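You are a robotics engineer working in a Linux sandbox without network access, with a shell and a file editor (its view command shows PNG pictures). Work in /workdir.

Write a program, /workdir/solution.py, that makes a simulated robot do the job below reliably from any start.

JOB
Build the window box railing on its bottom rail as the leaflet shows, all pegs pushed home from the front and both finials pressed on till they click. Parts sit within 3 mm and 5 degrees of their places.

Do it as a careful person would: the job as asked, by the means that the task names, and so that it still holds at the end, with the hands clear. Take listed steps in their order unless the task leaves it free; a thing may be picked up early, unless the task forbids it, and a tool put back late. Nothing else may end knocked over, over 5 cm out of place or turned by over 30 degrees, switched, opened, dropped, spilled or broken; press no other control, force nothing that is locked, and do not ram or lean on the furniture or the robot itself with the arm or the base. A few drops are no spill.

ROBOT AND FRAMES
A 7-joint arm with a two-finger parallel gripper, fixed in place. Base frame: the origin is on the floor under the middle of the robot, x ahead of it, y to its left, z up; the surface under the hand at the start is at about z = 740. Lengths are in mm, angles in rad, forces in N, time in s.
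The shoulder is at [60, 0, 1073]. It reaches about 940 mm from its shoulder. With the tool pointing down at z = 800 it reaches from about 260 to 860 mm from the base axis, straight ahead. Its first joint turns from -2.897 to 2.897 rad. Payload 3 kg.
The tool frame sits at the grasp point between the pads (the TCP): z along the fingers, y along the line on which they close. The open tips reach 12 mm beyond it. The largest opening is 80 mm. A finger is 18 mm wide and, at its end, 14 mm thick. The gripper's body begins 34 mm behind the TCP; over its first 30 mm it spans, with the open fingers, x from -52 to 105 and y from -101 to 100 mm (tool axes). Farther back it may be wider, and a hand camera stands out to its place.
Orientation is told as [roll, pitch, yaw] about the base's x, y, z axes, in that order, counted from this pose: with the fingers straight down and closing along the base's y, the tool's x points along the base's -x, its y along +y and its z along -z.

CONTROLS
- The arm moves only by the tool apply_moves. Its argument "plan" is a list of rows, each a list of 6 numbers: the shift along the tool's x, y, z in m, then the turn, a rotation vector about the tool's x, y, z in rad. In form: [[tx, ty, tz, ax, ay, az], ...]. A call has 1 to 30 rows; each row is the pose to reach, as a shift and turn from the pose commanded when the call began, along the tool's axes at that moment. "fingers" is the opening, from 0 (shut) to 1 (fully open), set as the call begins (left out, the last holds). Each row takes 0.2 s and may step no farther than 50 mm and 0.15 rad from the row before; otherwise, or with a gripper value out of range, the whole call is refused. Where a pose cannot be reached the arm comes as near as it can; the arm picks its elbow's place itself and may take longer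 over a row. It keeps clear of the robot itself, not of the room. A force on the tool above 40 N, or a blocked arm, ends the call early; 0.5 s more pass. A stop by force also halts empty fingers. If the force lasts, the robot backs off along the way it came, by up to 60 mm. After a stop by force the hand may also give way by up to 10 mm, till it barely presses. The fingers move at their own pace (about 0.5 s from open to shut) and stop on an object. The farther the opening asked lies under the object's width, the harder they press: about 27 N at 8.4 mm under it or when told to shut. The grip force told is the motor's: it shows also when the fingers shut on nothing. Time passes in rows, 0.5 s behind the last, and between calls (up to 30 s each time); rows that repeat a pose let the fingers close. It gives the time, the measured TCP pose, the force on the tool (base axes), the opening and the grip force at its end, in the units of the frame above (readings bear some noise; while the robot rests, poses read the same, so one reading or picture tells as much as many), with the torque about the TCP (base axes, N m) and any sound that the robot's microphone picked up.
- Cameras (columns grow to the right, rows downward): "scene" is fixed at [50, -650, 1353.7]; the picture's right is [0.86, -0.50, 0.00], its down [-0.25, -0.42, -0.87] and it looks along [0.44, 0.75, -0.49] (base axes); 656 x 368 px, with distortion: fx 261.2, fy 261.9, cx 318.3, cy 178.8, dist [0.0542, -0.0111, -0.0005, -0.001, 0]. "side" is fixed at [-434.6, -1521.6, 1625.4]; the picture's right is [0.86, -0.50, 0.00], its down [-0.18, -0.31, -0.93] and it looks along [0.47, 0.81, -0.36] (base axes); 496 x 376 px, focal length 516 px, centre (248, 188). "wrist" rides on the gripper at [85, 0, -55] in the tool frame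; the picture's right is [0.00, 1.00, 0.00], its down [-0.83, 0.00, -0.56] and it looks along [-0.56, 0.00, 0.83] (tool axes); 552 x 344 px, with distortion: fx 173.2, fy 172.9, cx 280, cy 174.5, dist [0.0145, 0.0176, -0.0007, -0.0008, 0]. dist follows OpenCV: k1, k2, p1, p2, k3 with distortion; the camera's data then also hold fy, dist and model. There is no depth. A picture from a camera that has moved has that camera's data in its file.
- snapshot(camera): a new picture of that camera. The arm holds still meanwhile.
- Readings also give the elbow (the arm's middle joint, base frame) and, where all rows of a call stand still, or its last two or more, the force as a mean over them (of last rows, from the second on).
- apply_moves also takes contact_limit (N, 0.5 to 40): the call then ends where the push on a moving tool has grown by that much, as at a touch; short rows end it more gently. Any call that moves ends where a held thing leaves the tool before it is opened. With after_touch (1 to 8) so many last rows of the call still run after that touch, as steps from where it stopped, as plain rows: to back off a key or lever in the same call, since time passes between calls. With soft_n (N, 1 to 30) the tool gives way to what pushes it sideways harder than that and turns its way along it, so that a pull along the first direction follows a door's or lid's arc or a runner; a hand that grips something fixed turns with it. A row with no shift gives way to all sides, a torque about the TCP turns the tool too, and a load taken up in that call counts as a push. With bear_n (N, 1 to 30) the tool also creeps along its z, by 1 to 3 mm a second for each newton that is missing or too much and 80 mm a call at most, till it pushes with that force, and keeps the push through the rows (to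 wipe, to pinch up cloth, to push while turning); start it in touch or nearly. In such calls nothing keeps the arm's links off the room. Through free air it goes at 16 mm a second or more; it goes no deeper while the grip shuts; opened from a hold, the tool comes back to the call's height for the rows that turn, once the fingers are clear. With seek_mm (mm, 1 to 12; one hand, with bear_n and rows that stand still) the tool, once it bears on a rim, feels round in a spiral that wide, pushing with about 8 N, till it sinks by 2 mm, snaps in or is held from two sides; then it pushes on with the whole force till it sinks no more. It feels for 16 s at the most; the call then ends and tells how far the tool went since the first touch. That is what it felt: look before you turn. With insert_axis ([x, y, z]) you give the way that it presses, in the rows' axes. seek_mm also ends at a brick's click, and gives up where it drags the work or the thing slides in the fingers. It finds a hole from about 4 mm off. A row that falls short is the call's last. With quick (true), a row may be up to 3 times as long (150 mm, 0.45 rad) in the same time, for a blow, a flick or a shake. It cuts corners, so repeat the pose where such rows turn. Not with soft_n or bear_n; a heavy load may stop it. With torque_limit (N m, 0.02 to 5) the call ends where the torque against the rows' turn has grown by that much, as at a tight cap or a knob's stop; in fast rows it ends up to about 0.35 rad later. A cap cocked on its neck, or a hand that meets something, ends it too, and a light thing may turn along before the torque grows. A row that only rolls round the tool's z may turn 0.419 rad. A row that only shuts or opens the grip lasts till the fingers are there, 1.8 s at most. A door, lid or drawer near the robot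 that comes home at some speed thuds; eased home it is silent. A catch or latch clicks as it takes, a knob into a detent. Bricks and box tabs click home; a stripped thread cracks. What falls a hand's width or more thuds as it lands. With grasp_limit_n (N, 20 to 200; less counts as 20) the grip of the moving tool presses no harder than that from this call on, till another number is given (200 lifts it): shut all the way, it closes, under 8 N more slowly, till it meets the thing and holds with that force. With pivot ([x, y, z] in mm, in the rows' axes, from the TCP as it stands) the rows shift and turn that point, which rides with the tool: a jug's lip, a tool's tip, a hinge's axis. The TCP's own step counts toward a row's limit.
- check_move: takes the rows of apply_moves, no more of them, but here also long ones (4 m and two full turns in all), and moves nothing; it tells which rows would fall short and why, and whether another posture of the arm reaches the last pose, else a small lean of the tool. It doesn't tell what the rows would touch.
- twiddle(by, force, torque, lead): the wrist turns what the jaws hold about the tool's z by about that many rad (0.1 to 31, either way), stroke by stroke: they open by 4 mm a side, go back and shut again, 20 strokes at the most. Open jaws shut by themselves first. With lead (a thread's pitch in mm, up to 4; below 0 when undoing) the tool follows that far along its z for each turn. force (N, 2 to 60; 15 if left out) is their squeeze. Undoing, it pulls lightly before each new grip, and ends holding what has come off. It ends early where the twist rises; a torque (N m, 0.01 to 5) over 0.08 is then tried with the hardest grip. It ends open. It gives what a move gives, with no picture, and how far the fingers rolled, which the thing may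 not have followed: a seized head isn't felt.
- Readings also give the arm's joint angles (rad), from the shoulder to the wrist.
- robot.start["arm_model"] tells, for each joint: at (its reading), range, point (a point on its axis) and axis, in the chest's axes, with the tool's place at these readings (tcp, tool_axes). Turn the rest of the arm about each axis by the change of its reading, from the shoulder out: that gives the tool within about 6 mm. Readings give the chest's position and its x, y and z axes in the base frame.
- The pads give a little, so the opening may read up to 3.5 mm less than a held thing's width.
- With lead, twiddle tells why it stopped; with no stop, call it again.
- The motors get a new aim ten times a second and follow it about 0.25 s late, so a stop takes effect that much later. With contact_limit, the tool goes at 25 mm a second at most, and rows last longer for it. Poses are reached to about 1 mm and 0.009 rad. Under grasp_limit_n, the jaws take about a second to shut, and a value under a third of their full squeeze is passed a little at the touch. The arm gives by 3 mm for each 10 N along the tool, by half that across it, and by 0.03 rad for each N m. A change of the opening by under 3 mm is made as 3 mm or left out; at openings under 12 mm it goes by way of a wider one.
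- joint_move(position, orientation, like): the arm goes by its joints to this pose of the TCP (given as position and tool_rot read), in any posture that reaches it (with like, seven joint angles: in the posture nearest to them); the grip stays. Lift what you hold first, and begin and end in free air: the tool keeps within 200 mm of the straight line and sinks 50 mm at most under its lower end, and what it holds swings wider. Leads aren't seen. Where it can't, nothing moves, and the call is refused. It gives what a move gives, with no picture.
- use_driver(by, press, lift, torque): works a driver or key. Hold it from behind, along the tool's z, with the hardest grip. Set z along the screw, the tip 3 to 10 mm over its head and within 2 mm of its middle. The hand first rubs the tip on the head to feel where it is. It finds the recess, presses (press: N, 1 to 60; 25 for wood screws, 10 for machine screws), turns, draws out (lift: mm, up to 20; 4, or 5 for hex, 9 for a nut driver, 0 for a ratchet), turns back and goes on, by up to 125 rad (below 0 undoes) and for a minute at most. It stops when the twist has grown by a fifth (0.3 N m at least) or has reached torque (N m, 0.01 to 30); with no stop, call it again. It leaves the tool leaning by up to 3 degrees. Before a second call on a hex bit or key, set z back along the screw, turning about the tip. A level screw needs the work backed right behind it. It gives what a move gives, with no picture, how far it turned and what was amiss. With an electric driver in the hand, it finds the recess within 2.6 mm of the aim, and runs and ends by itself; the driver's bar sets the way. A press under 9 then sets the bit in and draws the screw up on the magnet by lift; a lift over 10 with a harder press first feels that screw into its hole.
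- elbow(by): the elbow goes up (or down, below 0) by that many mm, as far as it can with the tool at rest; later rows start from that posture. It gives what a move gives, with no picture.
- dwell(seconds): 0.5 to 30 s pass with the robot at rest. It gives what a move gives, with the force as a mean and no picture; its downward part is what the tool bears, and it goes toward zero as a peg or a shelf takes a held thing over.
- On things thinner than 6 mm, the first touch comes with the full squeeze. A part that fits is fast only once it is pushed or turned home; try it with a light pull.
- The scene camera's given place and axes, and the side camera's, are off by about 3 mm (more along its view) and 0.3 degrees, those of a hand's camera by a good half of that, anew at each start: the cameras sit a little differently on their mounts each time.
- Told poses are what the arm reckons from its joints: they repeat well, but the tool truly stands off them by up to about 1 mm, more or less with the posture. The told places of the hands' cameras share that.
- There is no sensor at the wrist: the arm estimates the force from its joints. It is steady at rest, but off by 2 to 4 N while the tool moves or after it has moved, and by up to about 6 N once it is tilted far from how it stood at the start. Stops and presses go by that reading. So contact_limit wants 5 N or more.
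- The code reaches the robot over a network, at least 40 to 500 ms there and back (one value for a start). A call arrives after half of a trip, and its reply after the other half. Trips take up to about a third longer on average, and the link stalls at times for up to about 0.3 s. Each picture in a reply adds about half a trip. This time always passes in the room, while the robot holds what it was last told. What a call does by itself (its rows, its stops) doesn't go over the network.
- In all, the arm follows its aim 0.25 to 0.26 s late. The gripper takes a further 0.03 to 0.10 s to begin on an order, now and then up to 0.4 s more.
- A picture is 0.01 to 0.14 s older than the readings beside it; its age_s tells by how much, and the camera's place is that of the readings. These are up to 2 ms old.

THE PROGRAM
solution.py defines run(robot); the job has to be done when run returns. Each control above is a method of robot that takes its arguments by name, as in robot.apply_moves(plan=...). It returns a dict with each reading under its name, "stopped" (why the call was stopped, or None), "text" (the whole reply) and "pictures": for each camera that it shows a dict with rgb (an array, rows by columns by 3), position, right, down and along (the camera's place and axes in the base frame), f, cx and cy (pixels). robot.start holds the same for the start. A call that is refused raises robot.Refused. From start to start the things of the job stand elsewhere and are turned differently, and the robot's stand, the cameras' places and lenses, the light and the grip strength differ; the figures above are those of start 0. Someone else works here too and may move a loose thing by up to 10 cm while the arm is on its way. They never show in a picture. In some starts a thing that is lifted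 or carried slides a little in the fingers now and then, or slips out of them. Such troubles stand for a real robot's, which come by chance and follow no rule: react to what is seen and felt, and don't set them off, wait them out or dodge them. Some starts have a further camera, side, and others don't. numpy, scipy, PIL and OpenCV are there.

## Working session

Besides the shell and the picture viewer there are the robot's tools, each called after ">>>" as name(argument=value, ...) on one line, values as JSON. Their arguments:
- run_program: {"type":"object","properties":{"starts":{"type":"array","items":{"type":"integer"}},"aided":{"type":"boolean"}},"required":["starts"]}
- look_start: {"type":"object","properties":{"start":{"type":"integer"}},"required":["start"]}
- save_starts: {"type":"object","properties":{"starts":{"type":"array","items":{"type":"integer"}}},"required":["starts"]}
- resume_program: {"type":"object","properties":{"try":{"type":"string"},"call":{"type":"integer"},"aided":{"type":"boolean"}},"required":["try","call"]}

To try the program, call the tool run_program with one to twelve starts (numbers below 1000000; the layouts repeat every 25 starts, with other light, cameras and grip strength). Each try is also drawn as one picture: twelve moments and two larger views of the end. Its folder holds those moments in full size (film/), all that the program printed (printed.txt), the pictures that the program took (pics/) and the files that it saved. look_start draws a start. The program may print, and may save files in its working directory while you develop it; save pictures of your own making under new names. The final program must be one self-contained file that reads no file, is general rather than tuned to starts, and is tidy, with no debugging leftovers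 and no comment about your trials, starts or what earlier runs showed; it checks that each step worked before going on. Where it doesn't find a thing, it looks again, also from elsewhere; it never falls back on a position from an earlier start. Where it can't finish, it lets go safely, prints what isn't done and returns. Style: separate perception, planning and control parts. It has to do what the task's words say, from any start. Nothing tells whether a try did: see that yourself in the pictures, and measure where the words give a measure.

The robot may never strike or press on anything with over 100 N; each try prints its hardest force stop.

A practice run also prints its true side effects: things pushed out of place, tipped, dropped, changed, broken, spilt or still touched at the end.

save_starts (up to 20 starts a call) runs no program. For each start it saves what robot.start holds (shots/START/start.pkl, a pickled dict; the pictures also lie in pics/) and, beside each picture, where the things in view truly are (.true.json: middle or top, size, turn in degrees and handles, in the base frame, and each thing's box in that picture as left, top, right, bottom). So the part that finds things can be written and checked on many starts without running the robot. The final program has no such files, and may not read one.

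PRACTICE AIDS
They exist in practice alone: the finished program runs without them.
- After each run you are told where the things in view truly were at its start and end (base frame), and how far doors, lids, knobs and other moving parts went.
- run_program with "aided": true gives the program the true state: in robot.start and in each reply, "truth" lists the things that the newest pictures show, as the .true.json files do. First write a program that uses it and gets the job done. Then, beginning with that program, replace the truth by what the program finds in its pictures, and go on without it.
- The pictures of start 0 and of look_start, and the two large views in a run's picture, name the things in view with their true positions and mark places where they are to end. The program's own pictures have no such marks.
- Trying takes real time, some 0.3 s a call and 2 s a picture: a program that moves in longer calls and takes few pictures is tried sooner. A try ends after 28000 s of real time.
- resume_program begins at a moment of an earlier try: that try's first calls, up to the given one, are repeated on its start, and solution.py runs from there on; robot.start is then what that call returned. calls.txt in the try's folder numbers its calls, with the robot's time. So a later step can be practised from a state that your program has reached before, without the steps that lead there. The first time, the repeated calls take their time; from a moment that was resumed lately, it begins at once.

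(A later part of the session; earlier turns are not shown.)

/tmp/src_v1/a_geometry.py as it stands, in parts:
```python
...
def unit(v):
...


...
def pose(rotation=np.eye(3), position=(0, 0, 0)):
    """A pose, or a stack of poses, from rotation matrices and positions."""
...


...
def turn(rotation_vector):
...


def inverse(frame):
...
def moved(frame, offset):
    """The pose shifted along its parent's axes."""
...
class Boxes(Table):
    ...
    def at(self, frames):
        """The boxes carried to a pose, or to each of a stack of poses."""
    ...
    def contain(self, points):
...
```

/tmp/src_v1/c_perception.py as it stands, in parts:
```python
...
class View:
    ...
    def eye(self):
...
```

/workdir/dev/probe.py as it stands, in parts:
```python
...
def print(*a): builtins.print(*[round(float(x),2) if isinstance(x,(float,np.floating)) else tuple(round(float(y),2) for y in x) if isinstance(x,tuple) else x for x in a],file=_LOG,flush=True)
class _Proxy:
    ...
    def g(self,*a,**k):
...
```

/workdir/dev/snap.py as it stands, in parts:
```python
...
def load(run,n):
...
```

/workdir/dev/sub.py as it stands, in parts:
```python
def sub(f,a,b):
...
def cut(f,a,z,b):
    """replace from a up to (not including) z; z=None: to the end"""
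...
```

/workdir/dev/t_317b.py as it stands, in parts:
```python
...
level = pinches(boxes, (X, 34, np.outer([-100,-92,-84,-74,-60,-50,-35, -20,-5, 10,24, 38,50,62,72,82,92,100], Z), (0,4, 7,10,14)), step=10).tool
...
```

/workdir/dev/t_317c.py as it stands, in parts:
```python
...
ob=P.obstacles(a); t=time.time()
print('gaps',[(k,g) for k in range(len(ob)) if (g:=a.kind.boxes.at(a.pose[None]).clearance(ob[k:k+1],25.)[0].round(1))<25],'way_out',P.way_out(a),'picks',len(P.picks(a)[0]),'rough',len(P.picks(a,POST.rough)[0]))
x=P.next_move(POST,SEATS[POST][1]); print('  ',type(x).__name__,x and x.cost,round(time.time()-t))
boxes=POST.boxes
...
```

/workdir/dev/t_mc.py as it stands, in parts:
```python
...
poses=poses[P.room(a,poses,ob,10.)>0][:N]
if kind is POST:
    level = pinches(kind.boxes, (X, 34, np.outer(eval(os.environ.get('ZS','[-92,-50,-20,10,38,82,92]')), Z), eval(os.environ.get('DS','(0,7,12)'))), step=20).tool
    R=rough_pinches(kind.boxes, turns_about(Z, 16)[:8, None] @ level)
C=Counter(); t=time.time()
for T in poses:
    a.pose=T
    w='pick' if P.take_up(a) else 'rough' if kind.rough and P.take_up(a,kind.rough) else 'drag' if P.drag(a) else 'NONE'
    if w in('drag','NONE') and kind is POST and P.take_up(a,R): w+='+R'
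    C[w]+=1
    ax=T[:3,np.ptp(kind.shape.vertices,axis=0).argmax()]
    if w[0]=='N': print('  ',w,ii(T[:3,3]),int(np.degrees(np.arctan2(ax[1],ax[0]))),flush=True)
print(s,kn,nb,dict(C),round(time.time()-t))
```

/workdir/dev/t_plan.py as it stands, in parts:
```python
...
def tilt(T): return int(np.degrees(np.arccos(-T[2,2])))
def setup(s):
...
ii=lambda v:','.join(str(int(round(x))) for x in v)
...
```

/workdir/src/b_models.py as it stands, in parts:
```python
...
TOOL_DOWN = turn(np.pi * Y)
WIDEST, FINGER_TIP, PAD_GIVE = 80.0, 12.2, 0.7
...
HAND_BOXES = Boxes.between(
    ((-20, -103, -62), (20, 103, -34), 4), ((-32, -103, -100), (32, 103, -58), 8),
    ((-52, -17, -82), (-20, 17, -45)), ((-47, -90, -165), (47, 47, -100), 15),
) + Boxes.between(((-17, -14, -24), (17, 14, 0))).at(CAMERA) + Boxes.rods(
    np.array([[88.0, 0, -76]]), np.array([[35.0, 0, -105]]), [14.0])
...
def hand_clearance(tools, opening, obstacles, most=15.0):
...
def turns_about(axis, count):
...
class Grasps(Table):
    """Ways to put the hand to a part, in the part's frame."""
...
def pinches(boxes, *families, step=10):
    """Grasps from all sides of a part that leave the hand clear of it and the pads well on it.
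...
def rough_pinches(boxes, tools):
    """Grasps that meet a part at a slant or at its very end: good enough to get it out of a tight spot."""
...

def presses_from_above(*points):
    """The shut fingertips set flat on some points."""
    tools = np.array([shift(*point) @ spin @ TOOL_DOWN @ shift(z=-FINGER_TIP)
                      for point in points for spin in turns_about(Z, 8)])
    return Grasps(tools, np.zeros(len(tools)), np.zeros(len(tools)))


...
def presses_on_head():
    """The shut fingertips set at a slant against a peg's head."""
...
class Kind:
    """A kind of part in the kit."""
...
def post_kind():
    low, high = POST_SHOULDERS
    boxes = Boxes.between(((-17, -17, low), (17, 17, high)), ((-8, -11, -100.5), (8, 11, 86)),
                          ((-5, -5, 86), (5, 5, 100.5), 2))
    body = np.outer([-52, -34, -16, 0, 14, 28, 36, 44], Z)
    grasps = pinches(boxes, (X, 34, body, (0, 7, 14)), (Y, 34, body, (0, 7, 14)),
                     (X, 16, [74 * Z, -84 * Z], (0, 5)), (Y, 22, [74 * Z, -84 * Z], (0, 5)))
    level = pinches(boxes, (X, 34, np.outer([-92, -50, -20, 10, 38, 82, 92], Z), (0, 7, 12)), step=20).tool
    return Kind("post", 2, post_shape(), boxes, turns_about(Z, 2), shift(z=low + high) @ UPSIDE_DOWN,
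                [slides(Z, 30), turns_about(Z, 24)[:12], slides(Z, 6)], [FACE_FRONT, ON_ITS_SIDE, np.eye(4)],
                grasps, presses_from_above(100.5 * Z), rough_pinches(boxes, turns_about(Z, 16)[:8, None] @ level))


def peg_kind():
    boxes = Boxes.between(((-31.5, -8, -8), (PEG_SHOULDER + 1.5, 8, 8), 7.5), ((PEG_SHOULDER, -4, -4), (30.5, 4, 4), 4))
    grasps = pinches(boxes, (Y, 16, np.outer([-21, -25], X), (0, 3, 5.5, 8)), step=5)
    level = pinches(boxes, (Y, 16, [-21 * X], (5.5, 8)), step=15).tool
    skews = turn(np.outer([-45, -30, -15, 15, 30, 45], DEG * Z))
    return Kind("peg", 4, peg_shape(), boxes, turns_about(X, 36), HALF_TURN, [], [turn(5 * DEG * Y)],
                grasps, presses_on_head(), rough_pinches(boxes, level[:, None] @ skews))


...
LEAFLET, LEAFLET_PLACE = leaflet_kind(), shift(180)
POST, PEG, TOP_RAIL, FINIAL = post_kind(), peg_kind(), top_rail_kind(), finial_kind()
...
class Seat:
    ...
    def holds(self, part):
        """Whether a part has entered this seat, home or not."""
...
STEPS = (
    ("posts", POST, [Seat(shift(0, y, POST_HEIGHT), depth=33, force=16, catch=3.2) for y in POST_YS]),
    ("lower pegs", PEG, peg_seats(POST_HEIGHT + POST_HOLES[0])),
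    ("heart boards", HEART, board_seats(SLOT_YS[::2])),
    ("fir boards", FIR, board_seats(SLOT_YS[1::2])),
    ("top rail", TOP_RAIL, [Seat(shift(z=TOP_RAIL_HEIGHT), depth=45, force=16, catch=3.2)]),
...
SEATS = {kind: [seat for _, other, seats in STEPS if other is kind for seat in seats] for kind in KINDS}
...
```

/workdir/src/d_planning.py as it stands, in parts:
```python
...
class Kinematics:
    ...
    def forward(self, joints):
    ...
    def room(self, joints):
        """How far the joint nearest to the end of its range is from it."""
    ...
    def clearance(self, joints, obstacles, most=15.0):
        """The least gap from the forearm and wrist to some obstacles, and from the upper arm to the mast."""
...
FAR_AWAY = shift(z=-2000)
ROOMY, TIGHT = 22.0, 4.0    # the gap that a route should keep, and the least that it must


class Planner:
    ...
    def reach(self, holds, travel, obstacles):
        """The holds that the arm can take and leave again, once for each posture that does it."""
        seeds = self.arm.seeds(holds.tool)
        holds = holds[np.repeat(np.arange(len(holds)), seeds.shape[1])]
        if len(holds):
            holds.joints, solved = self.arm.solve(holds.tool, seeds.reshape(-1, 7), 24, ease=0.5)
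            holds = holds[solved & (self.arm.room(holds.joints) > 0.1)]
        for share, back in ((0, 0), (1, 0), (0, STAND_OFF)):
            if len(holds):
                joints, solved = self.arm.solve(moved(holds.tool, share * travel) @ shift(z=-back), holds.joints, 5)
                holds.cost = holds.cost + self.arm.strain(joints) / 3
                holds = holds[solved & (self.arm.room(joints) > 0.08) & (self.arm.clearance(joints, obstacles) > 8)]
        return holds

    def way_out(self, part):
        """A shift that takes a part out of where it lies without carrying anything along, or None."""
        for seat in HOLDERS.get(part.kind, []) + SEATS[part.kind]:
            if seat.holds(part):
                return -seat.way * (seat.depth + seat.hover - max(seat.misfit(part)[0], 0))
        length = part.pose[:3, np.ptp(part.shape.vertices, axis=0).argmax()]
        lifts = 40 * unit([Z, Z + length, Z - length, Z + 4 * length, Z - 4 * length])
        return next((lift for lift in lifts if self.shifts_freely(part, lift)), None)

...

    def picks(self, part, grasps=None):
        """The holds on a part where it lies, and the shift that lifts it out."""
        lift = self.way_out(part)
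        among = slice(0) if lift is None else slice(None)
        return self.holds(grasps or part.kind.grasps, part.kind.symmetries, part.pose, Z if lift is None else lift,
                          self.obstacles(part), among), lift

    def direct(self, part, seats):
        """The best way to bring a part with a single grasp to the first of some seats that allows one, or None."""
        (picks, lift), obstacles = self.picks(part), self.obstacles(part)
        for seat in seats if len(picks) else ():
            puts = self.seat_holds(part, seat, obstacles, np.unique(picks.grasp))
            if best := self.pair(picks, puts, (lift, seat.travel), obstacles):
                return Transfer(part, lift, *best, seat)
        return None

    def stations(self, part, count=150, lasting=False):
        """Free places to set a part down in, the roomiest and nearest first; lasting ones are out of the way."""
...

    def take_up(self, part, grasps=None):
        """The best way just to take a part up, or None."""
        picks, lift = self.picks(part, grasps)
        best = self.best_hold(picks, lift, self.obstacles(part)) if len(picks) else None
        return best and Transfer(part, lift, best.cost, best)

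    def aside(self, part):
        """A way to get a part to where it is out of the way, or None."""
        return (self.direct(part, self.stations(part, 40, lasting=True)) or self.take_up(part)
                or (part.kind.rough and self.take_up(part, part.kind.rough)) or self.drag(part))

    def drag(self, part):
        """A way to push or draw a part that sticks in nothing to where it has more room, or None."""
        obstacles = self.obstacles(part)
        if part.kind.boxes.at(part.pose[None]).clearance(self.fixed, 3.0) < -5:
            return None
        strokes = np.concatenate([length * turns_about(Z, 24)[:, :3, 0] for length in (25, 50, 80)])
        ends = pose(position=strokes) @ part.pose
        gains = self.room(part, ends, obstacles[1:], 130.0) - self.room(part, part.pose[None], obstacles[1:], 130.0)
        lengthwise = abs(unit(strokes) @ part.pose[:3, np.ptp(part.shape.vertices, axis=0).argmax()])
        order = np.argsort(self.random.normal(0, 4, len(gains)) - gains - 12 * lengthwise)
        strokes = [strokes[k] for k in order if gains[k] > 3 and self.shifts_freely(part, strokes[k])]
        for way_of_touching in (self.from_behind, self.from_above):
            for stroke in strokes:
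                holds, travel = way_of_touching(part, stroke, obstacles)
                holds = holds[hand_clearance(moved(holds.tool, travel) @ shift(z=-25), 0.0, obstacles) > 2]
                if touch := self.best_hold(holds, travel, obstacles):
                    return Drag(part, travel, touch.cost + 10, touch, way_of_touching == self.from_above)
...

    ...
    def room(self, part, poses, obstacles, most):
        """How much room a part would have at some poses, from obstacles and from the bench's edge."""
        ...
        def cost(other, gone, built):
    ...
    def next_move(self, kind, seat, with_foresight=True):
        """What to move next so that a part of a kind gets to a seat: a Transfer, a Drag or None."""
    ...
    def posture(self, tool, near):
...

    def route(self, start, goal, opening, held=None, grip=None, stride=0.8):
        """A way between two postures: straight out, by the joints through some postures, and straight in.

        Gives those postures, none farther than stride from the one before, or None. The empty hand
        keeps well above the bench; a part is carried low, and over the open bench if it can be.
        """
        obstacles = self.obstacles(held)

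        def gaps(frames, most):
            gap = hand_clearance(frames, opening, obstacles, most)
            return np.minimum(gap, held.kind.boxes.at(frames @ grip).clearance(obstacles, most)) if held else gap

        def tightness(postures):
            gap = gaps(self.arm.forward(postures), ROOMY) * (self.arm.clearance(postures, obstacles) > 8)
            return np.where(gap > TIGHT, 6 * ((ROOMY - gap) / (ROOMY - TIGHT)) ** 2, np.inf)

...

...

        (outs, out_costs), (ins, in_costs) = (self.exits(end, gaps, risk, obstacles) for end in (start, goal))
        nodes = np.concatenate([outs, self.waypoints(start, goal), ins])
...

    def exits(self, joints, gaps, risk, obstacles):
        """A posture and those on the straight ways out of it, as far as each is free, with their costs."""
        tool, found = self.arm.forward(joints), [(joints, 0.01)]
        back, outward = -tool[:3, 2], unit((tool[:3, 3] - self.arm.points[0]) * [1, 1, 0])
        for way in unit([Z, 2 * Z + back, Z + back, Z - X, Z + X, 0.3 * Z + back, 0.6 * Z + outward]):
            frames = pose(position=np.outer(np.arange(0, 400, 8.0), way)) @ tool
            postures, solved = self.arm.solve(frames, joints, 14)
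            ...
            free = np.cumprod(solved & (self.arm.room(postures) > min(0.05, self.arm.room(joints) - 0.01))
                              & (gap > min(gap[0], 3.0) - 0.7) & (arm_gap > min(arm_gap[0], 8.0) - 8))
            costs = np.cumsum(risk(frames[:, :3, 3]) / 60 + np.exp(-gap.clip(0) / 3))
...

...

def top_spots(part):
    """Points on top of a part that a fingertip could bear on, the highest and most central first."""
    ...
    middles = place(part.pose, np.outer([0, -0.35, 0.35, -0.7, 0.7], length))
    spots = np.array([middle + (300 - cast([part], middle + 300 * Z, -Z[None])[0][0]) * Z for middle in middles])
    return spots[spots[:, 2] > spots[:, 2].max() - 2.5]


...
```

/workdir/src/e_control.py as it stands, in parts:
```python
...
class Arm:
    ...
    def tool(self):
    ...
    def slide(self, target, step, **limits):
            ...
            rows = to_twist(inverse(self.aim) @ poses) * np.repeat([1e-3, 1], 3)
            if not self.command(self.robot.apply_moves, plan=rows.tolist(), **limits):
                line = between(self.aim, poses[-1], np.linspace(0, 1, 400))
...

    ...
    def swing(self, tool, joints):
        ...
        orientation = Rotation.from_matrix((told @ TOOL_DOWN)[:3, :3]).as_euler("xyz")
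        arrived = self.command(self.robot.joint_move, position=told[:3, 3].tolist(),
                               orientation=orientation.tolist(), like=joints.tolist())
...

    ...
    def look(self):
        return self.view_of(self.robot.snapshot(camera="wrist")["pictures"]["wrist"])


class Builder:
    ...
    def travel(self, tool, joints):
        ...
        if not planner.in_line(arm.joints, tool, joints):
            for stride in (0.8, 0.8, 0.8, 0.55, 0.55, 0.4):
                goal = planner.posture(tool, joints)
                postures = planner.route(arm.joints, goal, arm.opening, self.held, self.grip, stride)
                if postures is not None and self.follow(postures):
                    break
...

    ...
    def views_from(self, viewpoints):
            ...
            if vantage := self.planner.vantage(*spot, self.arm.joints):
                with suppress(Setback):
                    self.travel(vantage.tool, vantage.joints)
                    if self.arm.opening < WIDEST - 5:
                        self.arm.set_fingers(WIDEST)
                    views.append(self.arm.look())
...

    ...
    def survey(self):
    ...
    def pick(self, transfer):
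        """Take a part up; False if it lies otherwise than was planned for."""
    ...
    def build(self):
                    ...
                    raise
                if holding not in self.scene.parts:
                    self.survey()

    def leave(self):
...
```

```bash
cd /workdir/dev; cat > t_327.py <<'E'
from t_plan import *
parts,P,q=setup(2)
print([(p.kind.name[:4],ii(p.pose[:3,3]),ii(10*p.pose[:3,0 if p.kind is not POST else 2])) for p in parts if p.kind in(PEG,POST,FINIAL,TOP_RAIL,LEAFLET)],ii(P.arm.points[0]))
a=max((p for p in parts if p.kind is PEG),key=lambda p:p.pose[0,3]); T0=a.pose
seats=[(k,x) for _,k,ss in STEPS for x in ss]
for n,(k,x) in enumerate(seats[:13]):
    if n in(0,1,2,4,11,12):
      for dy in(0,-20):
        a.pose=moved(T0,dy*Y); d=P.drag(a); t=P.take_up(a); r=P.take_up(a,PEG.rough)
        print(n,dy,'pick',t and t.cost.round(1),'rough',r and r.cost.round(1),'drag',d and (ii(d.stroke),d.bearing,round(d.cost,1)))
    p=next(p for p in parts if p.kind is k and not p.built and p is not a); p.pose=x.pose; p.built=True
E
python t_327.py & python t_plan.py 2; wait; sed -n '55,80p' ../runs/034_start327/calls.txt | cut -d' ' -f1,2,4 | sed 's/apply_moves/a/;s/joint_move/j/;s/snapshot/S/' | tr '\n' ';'
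```

```text
[('leaf', '201,-3,0', '10,0,0'), ('top ', '-155,0,27', '-10,0,0'), ('post', '-86,-172,17', '-1,10,0'), ('post', '-87,-290,34', '-10,1,-3'), ('fini', '-147,-358,24', '-3,10,0'), ('fini', '-230,-264,24', '10,0,0'), ('peg', '-63,-353,21', '10,0,0'), ('peg', '-63,-389,20', '10,0,0'), ('peg', '51,-200,7', '-7,-7,-1'), ('peg', '-56,-318,21', '10,0,0')] -573,-226,334
0 0 pick None rough None drag ('-6,-24,0', True, np.float64(10.0))
0 -20 pick None rough 0.6 drag None
1 0 pick None rough None drag ('0,-25,0', True, np.float64(10.0))
1 -20 pick None rough 0.6 drag None
2 0 pick None rough None drag None
2 -20 pick None rough None drag None
4 0 pick None rough None drag None
4 -20 pick None rough None drag None
11 0 pick None rough None drag None
11 -20 pick None rough None drag None
12 0 pick None rough None drag None
12 -20 pick None rough None drag None
== 2
  DRAG peg 51,-200,7 by -6,-24,0
  rough peg w31.0 tilt 5
  peg 45,-224,7 > 170,-313,7 c0.4 tilt 5,4 4s  | total 54 route mean/max [0.52 3.24 3.24] [0.99 6.   6.  ]
55 104.3 a;56 105.7 a;57 107.3 j;58 109.1 j;59 110.8 j;60 112.8 a;61 113.8 a;62 116.3 a;63 117.1 a;64 119.1 a;65 120.5 a;66 122.5 a;67 125.0 j;68 126.6 a;69 127.8 a;70 127.8 S;71 130.1 j;72 132.1 j;73 132.9 a;74 132.9 S;75 135.8 j;76 137.3 a;77 137.4 S;78 139.2 a;79 141.0 j;80 141.8 a;
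```

```bash
cd /workdir; python - <<'E'
import json,glob,numpy as np
R=np.array([[1,1],[-1,1]])/2**.5; out=[]
for f in sorted(glob.glob('runs/034_start327/pics/*_wrist.json'),key=lambda f:int(f.split('/')[-1].split('_')[0])):
    d=json.load(open(f)); p=np.array(d['position']); n=f.split('/')[-1].split('_')[0]
    if int(n)<190: out.append(f"{n}:{int((R@(p[:2]-[304,566]))[0])},{int((R@(p[:2]-[304,566]))[1])},{int(p[2]-740)}")
print(' '.join(out))
E
awk '{d=$2-t; t=$2; if(d>6 && $1<200) printf "%s:+%d ", $1,d}' runs/034_start327/calls.txt; cat dev/snap.py | head -30
```

```text
000:-328,142,356 005:-224,313,362 009:-135,-56,362 013:-96,-394,352 018:94,-428,365 022:-29,-317,344 026:-158,-296,349 031:60,-218,371 035:-144,-42,353 040:-132,3,352 047:-222,-264,116 053:-216,-267,102 059:0,132,302 066:0,83,239 086:-228,310,362 091:-138,-58,362 094:-96,-397,351 099:94,-428,366 103:-29,-319,344 107:-160,-298,348 111:59,-219,371 116:-146,-44,353 120:-134,0,351 135:-229,310,362 140:-138,-57,361 143:-95,-396,351 147:94,-428,365 152:-29,-318,344 155:-159,-299,348 160:59,-219,370 164:-145,-43,353 168:-134,0,352 174:-96,-102,135 179:-96,-102,126 188:-68,-198,253
35:+31 101:+11 144:+13 199:+7 import os; os.environ['OMP_NUM_THREADS']='1'
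from lib import *
KN={k.name:k for k in S.KINDS+(S.LEAFLET,)}
import functools
@functools.lru_cache
def traits(run):
    return np.median([S.camera_traits(cv2.imread(f)[:,:,::-1]) for f in sorted(glob.glob(f'/workdir/runs/{run}/s[0-9]*.jpg'))[:11]],0)
def load(run,n):
    d=pickle.load(open(f'/workdir/runs/{run}/s{n:04d}.pkl','rb')); p=dict(d['pic']); p['rgb']=cv2.imread(f'/workdir/runs/{run}/s{n:04d}.jpg')[:,:,::-1]
    T=S.inverse(d['frame'])@toolpose(d['reading']); w=d['reading']['gripper_width']
    hand=[S.Body(S.HAND_BODY,T)]+[S.Body(S.FINGER,j) for j in S.jaws(T,w)]
    v=S.View(p,hand,traits(run)); v.pose=S.inverse(d['frame'])@v.pose@(d['mount'] if d['cam']=='wrist' else np.eye(4))
    parts=[S.Part(KN[k].shape,P,KN[k],b) for k,P,b,h in d['parts']]; held=[q for q,x in zip(parts,d['parts']) if x[3]]
    return d,v,T,parts,(held[0] if held else None)
if __name__=='__main__':
    run=sys.argv[1]; ims=[]
    for n in sys.argv[2:]:
        d,v,T,parts,held=load(run,int(n)); b=S.FIXED+parts
        ims.append(overlay(v,b,2 if len(sys.argv)<=4 else 1,only=S.FIXED[:4]+parts))
    if len(ims)%2 and len(ims)>2: ims.append(ims[0]*0)
    cv2.imwrite('/workdir/v/a.png',np.vstack(ims) if len(ims)<=2 else np.vstack([np.hstack(ims[i:i+2]) for i in range(0,len(ims),2)]))
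```

```bash
cd /workdir; cp -r src dev/src_v2
grep -n "rough" src/*.py | cut -c1-170; sed -n 245,320p src/a_geometry.py
```

```text
src/b_models.py:31:    """The two openings of a hole that runs through a part from front to back."""
src/b_models.py:184:def rough_pinches(boxes, tools):
src/b_models.py:249:    rough: Grasps = None
src/b_models.py:265:                grasps, presses_from_above(100.5 * Z), rough_pinches(boxes, turns_about(Z, 16)[:8, None] @ level))
src/b_models.py:274:                grasps, presses_on_head(), rough_pinches(boxes, level[:, None] @ skews))
src/c_perception.py:85:    """The ray through each pixel of a camera, in its own axes and scaled to a depth of one."""
src/c_perception.py:128:        """The rays through the pixels with these numbers."""
src/d_planning.py:296:                or (part.kind.rough and self.take_up(part, part.kind.rough)) or self.drag(part))
src/d_planning.py:457:        """A way between two postures: straight out, by the joints through some postures, and straight in.
src/d_planning.py:528:        through = np.where(unknown, out[:, None] + costs + back, np.inf).ravel()
src/d_planning.py:529:        if through.min() > out[-1] + 1e-6 or np.isinf(out[-1]):
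src/d_planning.py:531:        first, second = np.unravel_index(np.argsort(through)[:min(60, np.isfinite(through).sum())], costs.shape)
src/d_planning.py:563:    """The grasp that a rough one has become, told by the opening that the fingers have stopped at."""
src/e_control.py:95:        """Go straight through free air."""
src/e_control.py:465:                raise Setback(f"no {kind.name} can be brought in")
class Table:
    """For dataclasses whose fields are arrays of one length: they are indexed and joined row by row."""

    def __bool__(self):
        return True

    def __len__(self):
        return len(next(iter(vars(self).values())))

    def __getitem__(self, index):
        return type(self)(*(column[index] for column in vars(self).values()))

    def __add__(self, other):
        return type(self)(*map(np.concatenate, zip(vars(self).values(), vars(other).values())))


@dataclass
class Boxes(Table):
    """Boxes with rounded edges: the pose and half size of each one's core, and a radius round it."""
    poses: np.ndarray
    halves: np.ndarray
    radii: np.ndarray

    @staticmethod
    def between(*corners):
        """Boxes from (low corner, high corner) or (low corner, high corner, radius of the edges)."""
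        low, high = (np.array([box[k] for box in corners], float) for k in (0, 1))
        radii = np.array([box[2] if len(box) > 2 else 0.0 for box in corners], float)
        return Boxes(pose(position=(low + high) / 2), (high - low) / 2 - radii[:, None], radii)

    @staticmethod
    def rods(starts, ends, radii):
        along = unit(ends - starts)
        side = unit(cross(along, np.roll(along, 1, -1) * [1, -1, 1] + [0.3, 0.1, 0.2]))
        halves = np.linalg.norm(ends - starts, axis=-1)[..., None] / 2 * Z
        poses = pose(np.stack([side, cross(along, side), along], -1), (starts + ends) / 2)
        return Boxes(poses, halves, np.array(radii))

    def at(self, frames):
        """The boxes carried to a pose, or to each of a stack of poses."""
        return Boxes(frames[..., None, :, :] @ self.poses, self.halves, self.radii)

    def extents(self):
        """Half sizes of the upright boxes that hold these."""
        return (abs(self.poses[..., :3, :3]) @ self.halves[..., None])[..., 0] + self.radii[..., None]

    def contain(self, points):
        return np.any([np.linalg.norm(np.maximum(abs(place(inverse(frame), points)) - half, 0), axis=-1) <= radius
                       for frame, half, radius in zip(self.poses, self.halves, self.radii)], 0)

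    def clearance(self, others, most=15.0):
        """The least gap, up to most, to some other boxes: one figure for each pose of a stack."""
        poses = self.poses.reshape(-1, *self.poses.shape[-3:])
        halves = np.broadcast_to(self.halves, poses.shape[:2] + (3,))
        centres, extents = poses[..., :3, 3], self.extents().reshape(halves.shape) + most
        result = np.full(len(poses), most)
        for frame, half, radius, extent in zip(others.poses, others.halves, others.radii, others.extents()):
            stack, box = np.nonzero((abs(centres - frame[:3, 3]) < extents + extent).all(-1))
            if len(stack):
                gaps = separation(inverse(frame) @ poses[stack, box], halves[stack, box], half)
                np.minimum.at(result, stack, gaps - self.radii[box] - radius)
        return result


def separation(poses, halves, half):
    """Gaps between boxes at these poses and one box at the origin, by separating axes."""
    own = poses[:, :3, :3].transpose(0, 2, 1)
    centres = poses[:, None, :3, 3]
    nearest = np.clip(centres, -half, half)
    nearest -= centres + np.clip(((nearest - centres) * own).sum(2), -halves, halves)[:, None] @ own
    crossed = cross(own[:, :, None], np.eye(3)).reshape(-1, 9, 3)
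    axes = unit(np.concatenate([np.broadcast_to(np.eye(3), own.shape), own, crossed, nearest], 1) + 1e-7)
    reach = abs(axes) @ half + (abs(axes @ poses[:, :3, :3]) * halves[:, None]).sum(2)
    return (abs((axes * centres).sum(2)) - reach).max(1)
```

```bash
cd /workdir; PYTHONPATH=dev python - <<'E'
from sub import *
cut('b','def rough_pinches(boxes, tools):','def presses_from_above','''def centred_pinches(boxes, tools):
    """The grasps that come of centring the fingers on what lies between them at some poses."""
    across = np.arange(-36, 37.0)
    points = np.stack(np.meshgrid(np.linspace(-9.5, 9.5, 5), np.arange(-8, 13, 5), across), -1).reshape(-1, 3)
    inside = boxes.contain(points @ tools[:, :3, :3].transpose(0, 2, 1) + tools[:, None, :3, 3])
    inside = inside.reshape(len(tools), 25, len(across))
    low, high = across[inside.any(1).argmax(1)], across[::-1][inside.any(1)[:, ::-1].argmax(1)]
    grasps = Grasps(tools @ pose(position=np.outer((low + high) / 2, Y)), high - low + 1, 1 - inside.any(2).mean(1))
    return grasps[(grasps.cost < 0.95) & (grasps.width < 62) & (hand_clearance(grasps.tool, grasps.width + 6, boxes) > 1.5)]


''')
sub('b','''    rough: Grasps = None
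''','')
cut('b','''    level = pinches(boxes, (X, 34, np.outer([-92''','''    return Kind("post"''','')
sub('b',''', presses_from_above(100.5 * Z), rough_pinches(boxes, turns_about(Z, 16)[:8, None] @ level))''',''', presses_from_above(100.5 * Z))''')
cut('b','''    level = pinches(boxes, (Y, 16, [-21 * X]''','''    return Kind("peg"''','')
sub('b',''', presses_on_head(), rough_pinches(boxes, level[:, None] @ skews))''',''', presses_on_head())''')

cut('d','''    def picks(self, part, grasps=None):''','''    def direct(self''','''    def picks(self, part, roughly=False):
        """The holds on a part where it lies, and the shift that lifts it out."""
        lift, obstacles = self.way_out(part), self.obstacles(part)
        grasps, symmetries = part.kind.grasps, part.kind.symmetries
        if roughly:
            grasps, symmetries = self.rough_grasps(part, obstacles), np.eye(4)[None]
        among = slice(0) if lift is None else slice(None)
        return self.holds(grasps, symmetries, part.pose, Z if lift is None else lift, obstacles, among), lift

    def rough_grasps(self, part, obstacles, count=12000):
        """Grasps that meet a lying part askew, where it is thin or at its very end: enough to get it out of a nook."""
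        half = half_length(part)
        along, skew, pitch = self.random.uniform(-1, 1, (3, count)) * np.c_[[min(np.linalg.norm(half), 95), 0.8, 1.15]]
        roll = self.random.choice([0, 0, 0, 0, -0.2, 0.2, -0.4, 0.4], count)
        yaw = np.arctan2(half[1], half[0]) + skew + np.pi * self.random.integers(2, size=count)
        tools = turn(np.outer(yaw, Z)) @ turn(np.outer(roll, X)) @ turn(np.outer(pitch, Y)) @ TOOL_DOWN
        tools[:, :3, 3] = part.pose[:3, 3] + np.outer(along, unit(half))
        tools[:, 2, 3] = np.maximum(tools[:, 2, 3] - self.random.uniform(2.5, 14, count), 1.2)
        tools = tools @ pose(position=np.outer(9.2 * np.sign(tools[:, 2, 0]), X) - FINGER_TIP * Z)
        free = np.flatnonzero(HAND_BOXES.at(tools).clearance(obstacles, 1.0) > -2)[:1500]
        grasps = centred_pinches(part.kind.boxes, inverse(part.pose) @ tools[free])
        closing = grasps.tool[:, :3, 1] @ part.pose[:3, :3].T
        grasps.cost = 6 * grasps.cost + 3 * abs(closing @ unit(half)) + 3 * abs(closing[:, 2])
        return grasps

''')
sub('d','''    def take_up(self, part, grasps=None):''','''    def take_up(self, part, roughly=False):''')
sub('d','''        picks, lift = self.picks(part, grasps)''','''        picks, lift = self.picks(part, roughly)''')
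cut('d','''        return (self.direct(part, self.stations(part, 40, lasting=True))''','''        strokes = np.concatenate(''','''        move = self.direct(part, self.stations(part, 40, lasting=True)) or self.take_up(part)
        stuck = part.kind.boxes.at(part.pose[None]).clearance(self.fixed, 3.0) < -5
        if move or stuck:
            return move
        lying = abs(unit(half_length(part))[2]) < 0.7
        return (lying and self.take_up(part, roughly=True)) or self.drag(part)

    def drag(self, part):
        """A way to push or draw a part to where it has more room, or None."""
        obstacles = self.obstacles(part)
''')
sub('d','''        lengthwise = abs(unit(strokes) @ part.pose[:3, np.ptp(part.shape.vertices, axis=0).argmax()])''','''        lengthwise = abs(unit(strokes) @ unit(half_length(part)))''')
sub('d','''        length = part.pose[:3, np.ptp(part.shape.vertices, axis=0).argmax()]
''','''        length = unit(half_length(part))
''')
cut('d','''def top_spots(part):''','''    spots = np.array([middle''','''def half_length(part):
    """The line from a part's middle to its end."""
    sizes = np.ptp(part.shape.vertices, axis=0)
    return part.pose[:3, sizes.argmax()] * sizes.max() / 2


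def top_spots(part):
    """Points on top of a part that a fingertip could bear on, the highest and most central first."""
    middles = part.pose[:3, 3] + np.outer([0, -0.35, 0.35, -0.7, 0.7], half_length(part))
''')
E
cd dev; sed -i 's/P.take_up(a,PEG.rough)/P.take_up(a,True)/; s/r and r.cost.round(1)/r and (r.cost.round(1),float(r.pick.width),tilt(r.pick.tool),ii((inverse(a.pose)@r.pick.tool)[:3,3]),(inverse(a.pose)@r.pick.tool)[0,1].round(2))/' t_327.py; time python t_327.py | tail -12
head -11 t_317b.py | sed 's/P.picks(a,POST.rough)/P.picks(a,True)/' > t_317c.py; cat >> t_317c.py <<'E'
for i in range(3):
  x=P.next_move(POST,SEATS[POST][1])
  if x: g=inverse(a.pose)@x.pick.tool; print(g[:3,3],g[:3,2],g[:3,1],x.pick.width,tilt(x.pick.tool),x.cost)
E
python t_317c.py | tail -4
```

```text
0 0 pick None rough None drag ('-6,-24,0', True, np.float64(10.0))
0 -20 pick None rough None drag None
1 0 pick None rough None drag ('0,-25,0', True, np.float64(10.0))
1 -20 pick None rough None drag None
2 0 pick None rough None drag None
2 -20 pick None rough None drag None
4 0 pick None rough None drag None
4 -20 pick None rough None drag None
11 0 pick None rough None drag None
11 -20 pick None rough None drag None
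12 0 pick None rough None drag None
12 -20 pick None rough None drag None
       [ -0.  ,   0.  ,   1.  ,  -0.  ],
       [  0.  ,   0.  ,   0.  ,   1.  ]])]
gaps [(0, np.float64(-0.3)), (1, np.float64(12.0)), (2, np.float64(0.4)), (6, np.float64(3.6)), (23, np.float64(-3.0)), (24, np.float64(4.0))] way_out [ 0.  0. 40.] picks 0 rough 0
   NoneType None 2
real	0m16.090s
user	0m15.209s
sys	0m0.872s
```

```bash
cd /workdir; PYTHONPATH=dev python - <<'E'
from sub import *
cut('b','''    across = np.arange(-36, 37.0)''','def presses_from_above','''    across, pad = np.arange(-36, 37.0), np.mgrid[-9.5:10:4.75, 0:1, -8:13:5].reshape(3, -1).T
    points = (pad[:, None] + np.outer(across, Y)).reshape(-1, 3)
    inside = boxes.contain(points @ tools[:, :3, :3].transpose(0, 2, 1) + tools[:, None, :3, 3])
    inside = inside.reshape(len(tools), len(pad), len(across))
    low, high = (line[inside[..., ::step].any(1).argmax(1)] for step in (1, -1) for line in [across[::step]])
    grasps = Grasps(tools @ pose(position=np.outer((low + high) / 2, Y)), high - low + 1, 1 - inside.any(2).mean(1))
    grasps = grasps[(grasps.cost < 0.95) & (grasps.width < 62)]
    return grasps[hand_clearance(grasps.tool, grasps.width + 6, boxes) > 1.5]


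''')
sub('b','''    low, high = (line[inside[..., ::step].any(1).argmax(1)] for step in (1, -1) for line in [across[::step]])
''','''    low, high = across[inside.any(1).argmax(1)], -across[inside.any(1)[:, ::-1].argmax(1)]
''')
E
cd dev; time python t_327.py | tail -12 | sed 's/np.float64//g'; python t_317c.py | tail -4
```

```text
0 0 pick None rough ((3.0), 30.0, 8, '-13,-10,1', (-0.65)) drag ('-6,-24,0', True, (10.0))
0 -20 pick None rough ((2.6), 24.0, 0, '-18,-9,1', (-0.63)) drag None
1 0 pick None rough ((2.5), 21.0, 0, '-20,-8,1', (-0.55)) drag ('0,-25,0', True, (10.0))
1 -20 pick None rough ((2.6), 24.0, 4, '-17,-9,-1', (-0.6)) drag None
2 0 pick None rough None drag None
2 -20 pick None rough None drag None
4 0 pick None rough None drag None
4 -20 pick None rough None drag None
11 0 pick None rough None drag None
11 -20 pick None rough None drag None
12 0 pick None rough None drag None
12 -20 pick None rough None drag None
   Transfer 1.6801641954078685 2
[ 1.89 -1.13 76.54] [-0.98  0.08 -0.18] [0.01 0.94 0.33] 28.0 11 1.6471497037780283
[ 6.32 -0.63 79.15] [-0.95  0.07 -0.29] [-0.01 -0.98 -0.18] 26.0 17 1.5777774684002794
[ 7.   -1.57 81.97] [-0.97  0.07 -0.23] [-0.01 -0.97 -0.24] 25.0 13 1.776963948842085
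real	0m17.978s
user	0m16.838s
sys	0m1.053s
```

```bash
cd /workdir; PYTHONPATH=dev python - <<'E'
from sub import *
sub('d','''        Gives those postures, none farther than stride from the one before, or None. The empty hand
        keeps well above the bench; a part is carried low, and over the open bench if it can be.
        """
        obstacles = self.obstacles(held)
''','''        Gives those postures, none farther than stride from the one before, or None. The empty hand
        keeps well above the bench; a part is carried low, and over the open bench if it can be.
        An arm that is too near to something at either end need only draw away from it.
        """
        obstacles, ends = self.obstacles(held), np.array([start, goal])
        arm_gaps = self.arm.clearance(ends, obstacles)
''')
sub('d','''            gap = gaps(self.arm.forward(postures), ROOMY) * (self.arm.clearance(postures, obstacles) > 8)
''','''            least = (arm_gaps - 2 + 15 * abs(postures[:, None] - ends).max(2)).min(1, initial=ARM_GAP)
            gap = gaps(self.arm.forward(postures), ROOMY) * (self.arm.clearance(postures, obstacles) > least)
''')
sub('d','''(self.exits(end, gaps, risk, obstacles) for end in (start, goal))''','''(self.exits(end, gaps, risk, obstacles, detours) for end in ends)''')
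sub('d','''held=None, grip=None, stride=0.8):''','''held=None, grip=None, stride=0.8, detours=0):''')
sub('d','''    def exits(self, joints, gaps, risk, obstacles):
        """A posture and those on the straight ways out of it, as far as each is free, with their costs."""
''','''    def exits(self, joints, gaps, risk, obstacles, detours):
        """A posture and those on some straight ways out of it, as far as each is free, with their costs.

        Besides the plain ways up and back, so many detours are tried in random directions.
        """
''')
sub('d','''        for way in unit([Z, 2 * Z + back, Z + back, Z - X, Z + X, 0.3 * Z + back, 0.6 * Z + outward]):
''','''        ways = [Z, 2 * Z + back, Z + back, Z - X, Z + X, 0.3 * Z + back, 0.6 * Z + outward]
        for way in unit(ways + list(self.random.normal(0.5 * Z, (1, 1, 0.5), (detours, 3)))):
''')
sub('d','''(arm_gap > min(arm_gap[0], 8.0) - 8))''','''(arm_gap > min(arm_gap[0], ARM_GAP) - ARM_GAP))''')
sub('d','''                holds = holds[solved & (self.arm.room(joints) > 0.08) & (self.arm.clearance(joints, obstacles) > 8)]''','''                free = self.arm.clearance(joints, obstacles) > ARM_GAP
                holds = holds[solved & free & (self.arm.room(joints) > 0.08)]''')
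sub('d','''ROOMY, TIGHT = 22.0, 4.0    # the gap that a route should keep, and the least that it must
''','''ROOMY, TIGHT = 22.0, 4.0   # the gap that the hand should keep on a route, and the least that it must
ARM_GAP = 8.0              # the gap that the arm's links must keep
''')
sub('e','''            for stride in (0.8, 0.8, 0.8, 0.55, 0.55, 0.4):
                goal = planner.posture(tool, joints)
                postures = planner.route(arm.joints, goal, arm.opening, self.held, self.grip, stride)
''','''            for stride, detours in ((0.8, 0), (0.8, 0), (0.8, 6), (0.55, 6), (0.55, 12), (0.4, 12)):
                goal = planner.posture(tool, joints)
                postures = planner.route(arm.joints, goal, arm.opening, self.held, self.grip, stride, detours)
''')
sub('e','''                if holding not in self.scene.parts:
                    self.survey()
''','''                with suppress(Setback):
                    if holding not in self.scene.parts:
                        self.survey()
''')
E
cd dev; python t_339.py | tail -22 | cut -c1-120; python - <<'E'
s=open('t_mc.py').read()
i=s.index("if kind is POST:"); j=s.index("C=Counter()")
s=s[:i]+s[j:]
s=s.replace("'rough' if kind.rough and P.take_up(a,kind.rough)","'rough' if P.take_up(a,True)").replace("    if w in('drag','NONE') and kind is POST and P.take_up(a,R): w+='+R'\n","")
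s=s.replace("if w[0]=='N': print('  ',w,ii(T[:3,3]),int(np.degrees(np.arctan2(ax[1],ax[0]))),flush=True)","if w[0]=='N': print(f'({ii(T[:2,3])}/{int(np.degrees(np.arctan2(ax[1],ax[0])))%180})',end=' ')")
open('t_mc.py','w').write(s)
E
(python t_mc.py 317 post 1 80 > /tmp/m1 & python t_mc.py 0 post 0 80 >/tmp/m2; wait); cat /tmp/m1 /tmp/m2
```

```text
       [-0.14, -0.3 , -0.22,  2.77, -1.43,  0.05, -1.5 ],
       [ 0.28, -0.3 , -0.19,  2.48, -1.14,  0.03, -0.89]]), 6, array([[-115.67, -211.38,  116.72],
       [ -24.83, -303.66,  253.07],
       [  74.01, -107.81,  418.98],
       [  16.01,   33.08,  373.54],
       [ -60.13,  171.15,  326.65],
       [-101.12,  310.  ,  306.68]]))
(array([[-0.13, -0.02, -0.12,  2.88, -1.49, -0.09, -1.52],
       [-0.2 , -0.27, -0.01,  2.84, -1.42, -0.23, -1.24],
       [ 0.19, -0.24,  0.18,  2.58, -0.97,  0.3 , -0.82]]), 6, array([[-115.67, -211.38,  116.72],
       [ -50.89, -184.03,  238.93],
       [  12.2 ,  -32.61,  306.25],
       [ -35.7 ,  100.14,  265.13],
       [ -33.16,  143.55,  276.38],
       [-101.12,  310.  ,  306.68]]))
(array([[-0.13, -0.02, -0.12,  2.88, -1.49, -0.09, -1.52],
       [ 0.49, -0.3 , -0.1 ,  2.8 , -1.33,  0.05, -0.89],
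       [ 0.26, -0.34,  0.39,  2.5 , -1.  ,  0.4 , -0.65]]), 5, array([[-115.67, -211.38,  116.72],
       [ -96.66,   -1.73,  244.  ],
       [ -34.54,   82.19,  379.13],
       [ -62.72,   96.15,  290.6 ],
       [-101.12,  310.  ,  306.68]]))
317 post 1 {'pick': 69, 'rough': 8, 'drag': 3} 17
(124,382/140) (-86,140/92) (195,289/134) (120,368/125) (196,354/124) (-84,140/80) (164,352/93) (156,389/28) (231,349/117) (76,330/98) (75,100/88) (-75,116/108) (77,93/90) (-69,158/69) 0 post 0 {'pick': 26, 'rough': 23, 'NONE': 14, 'drag': 17} 153
```

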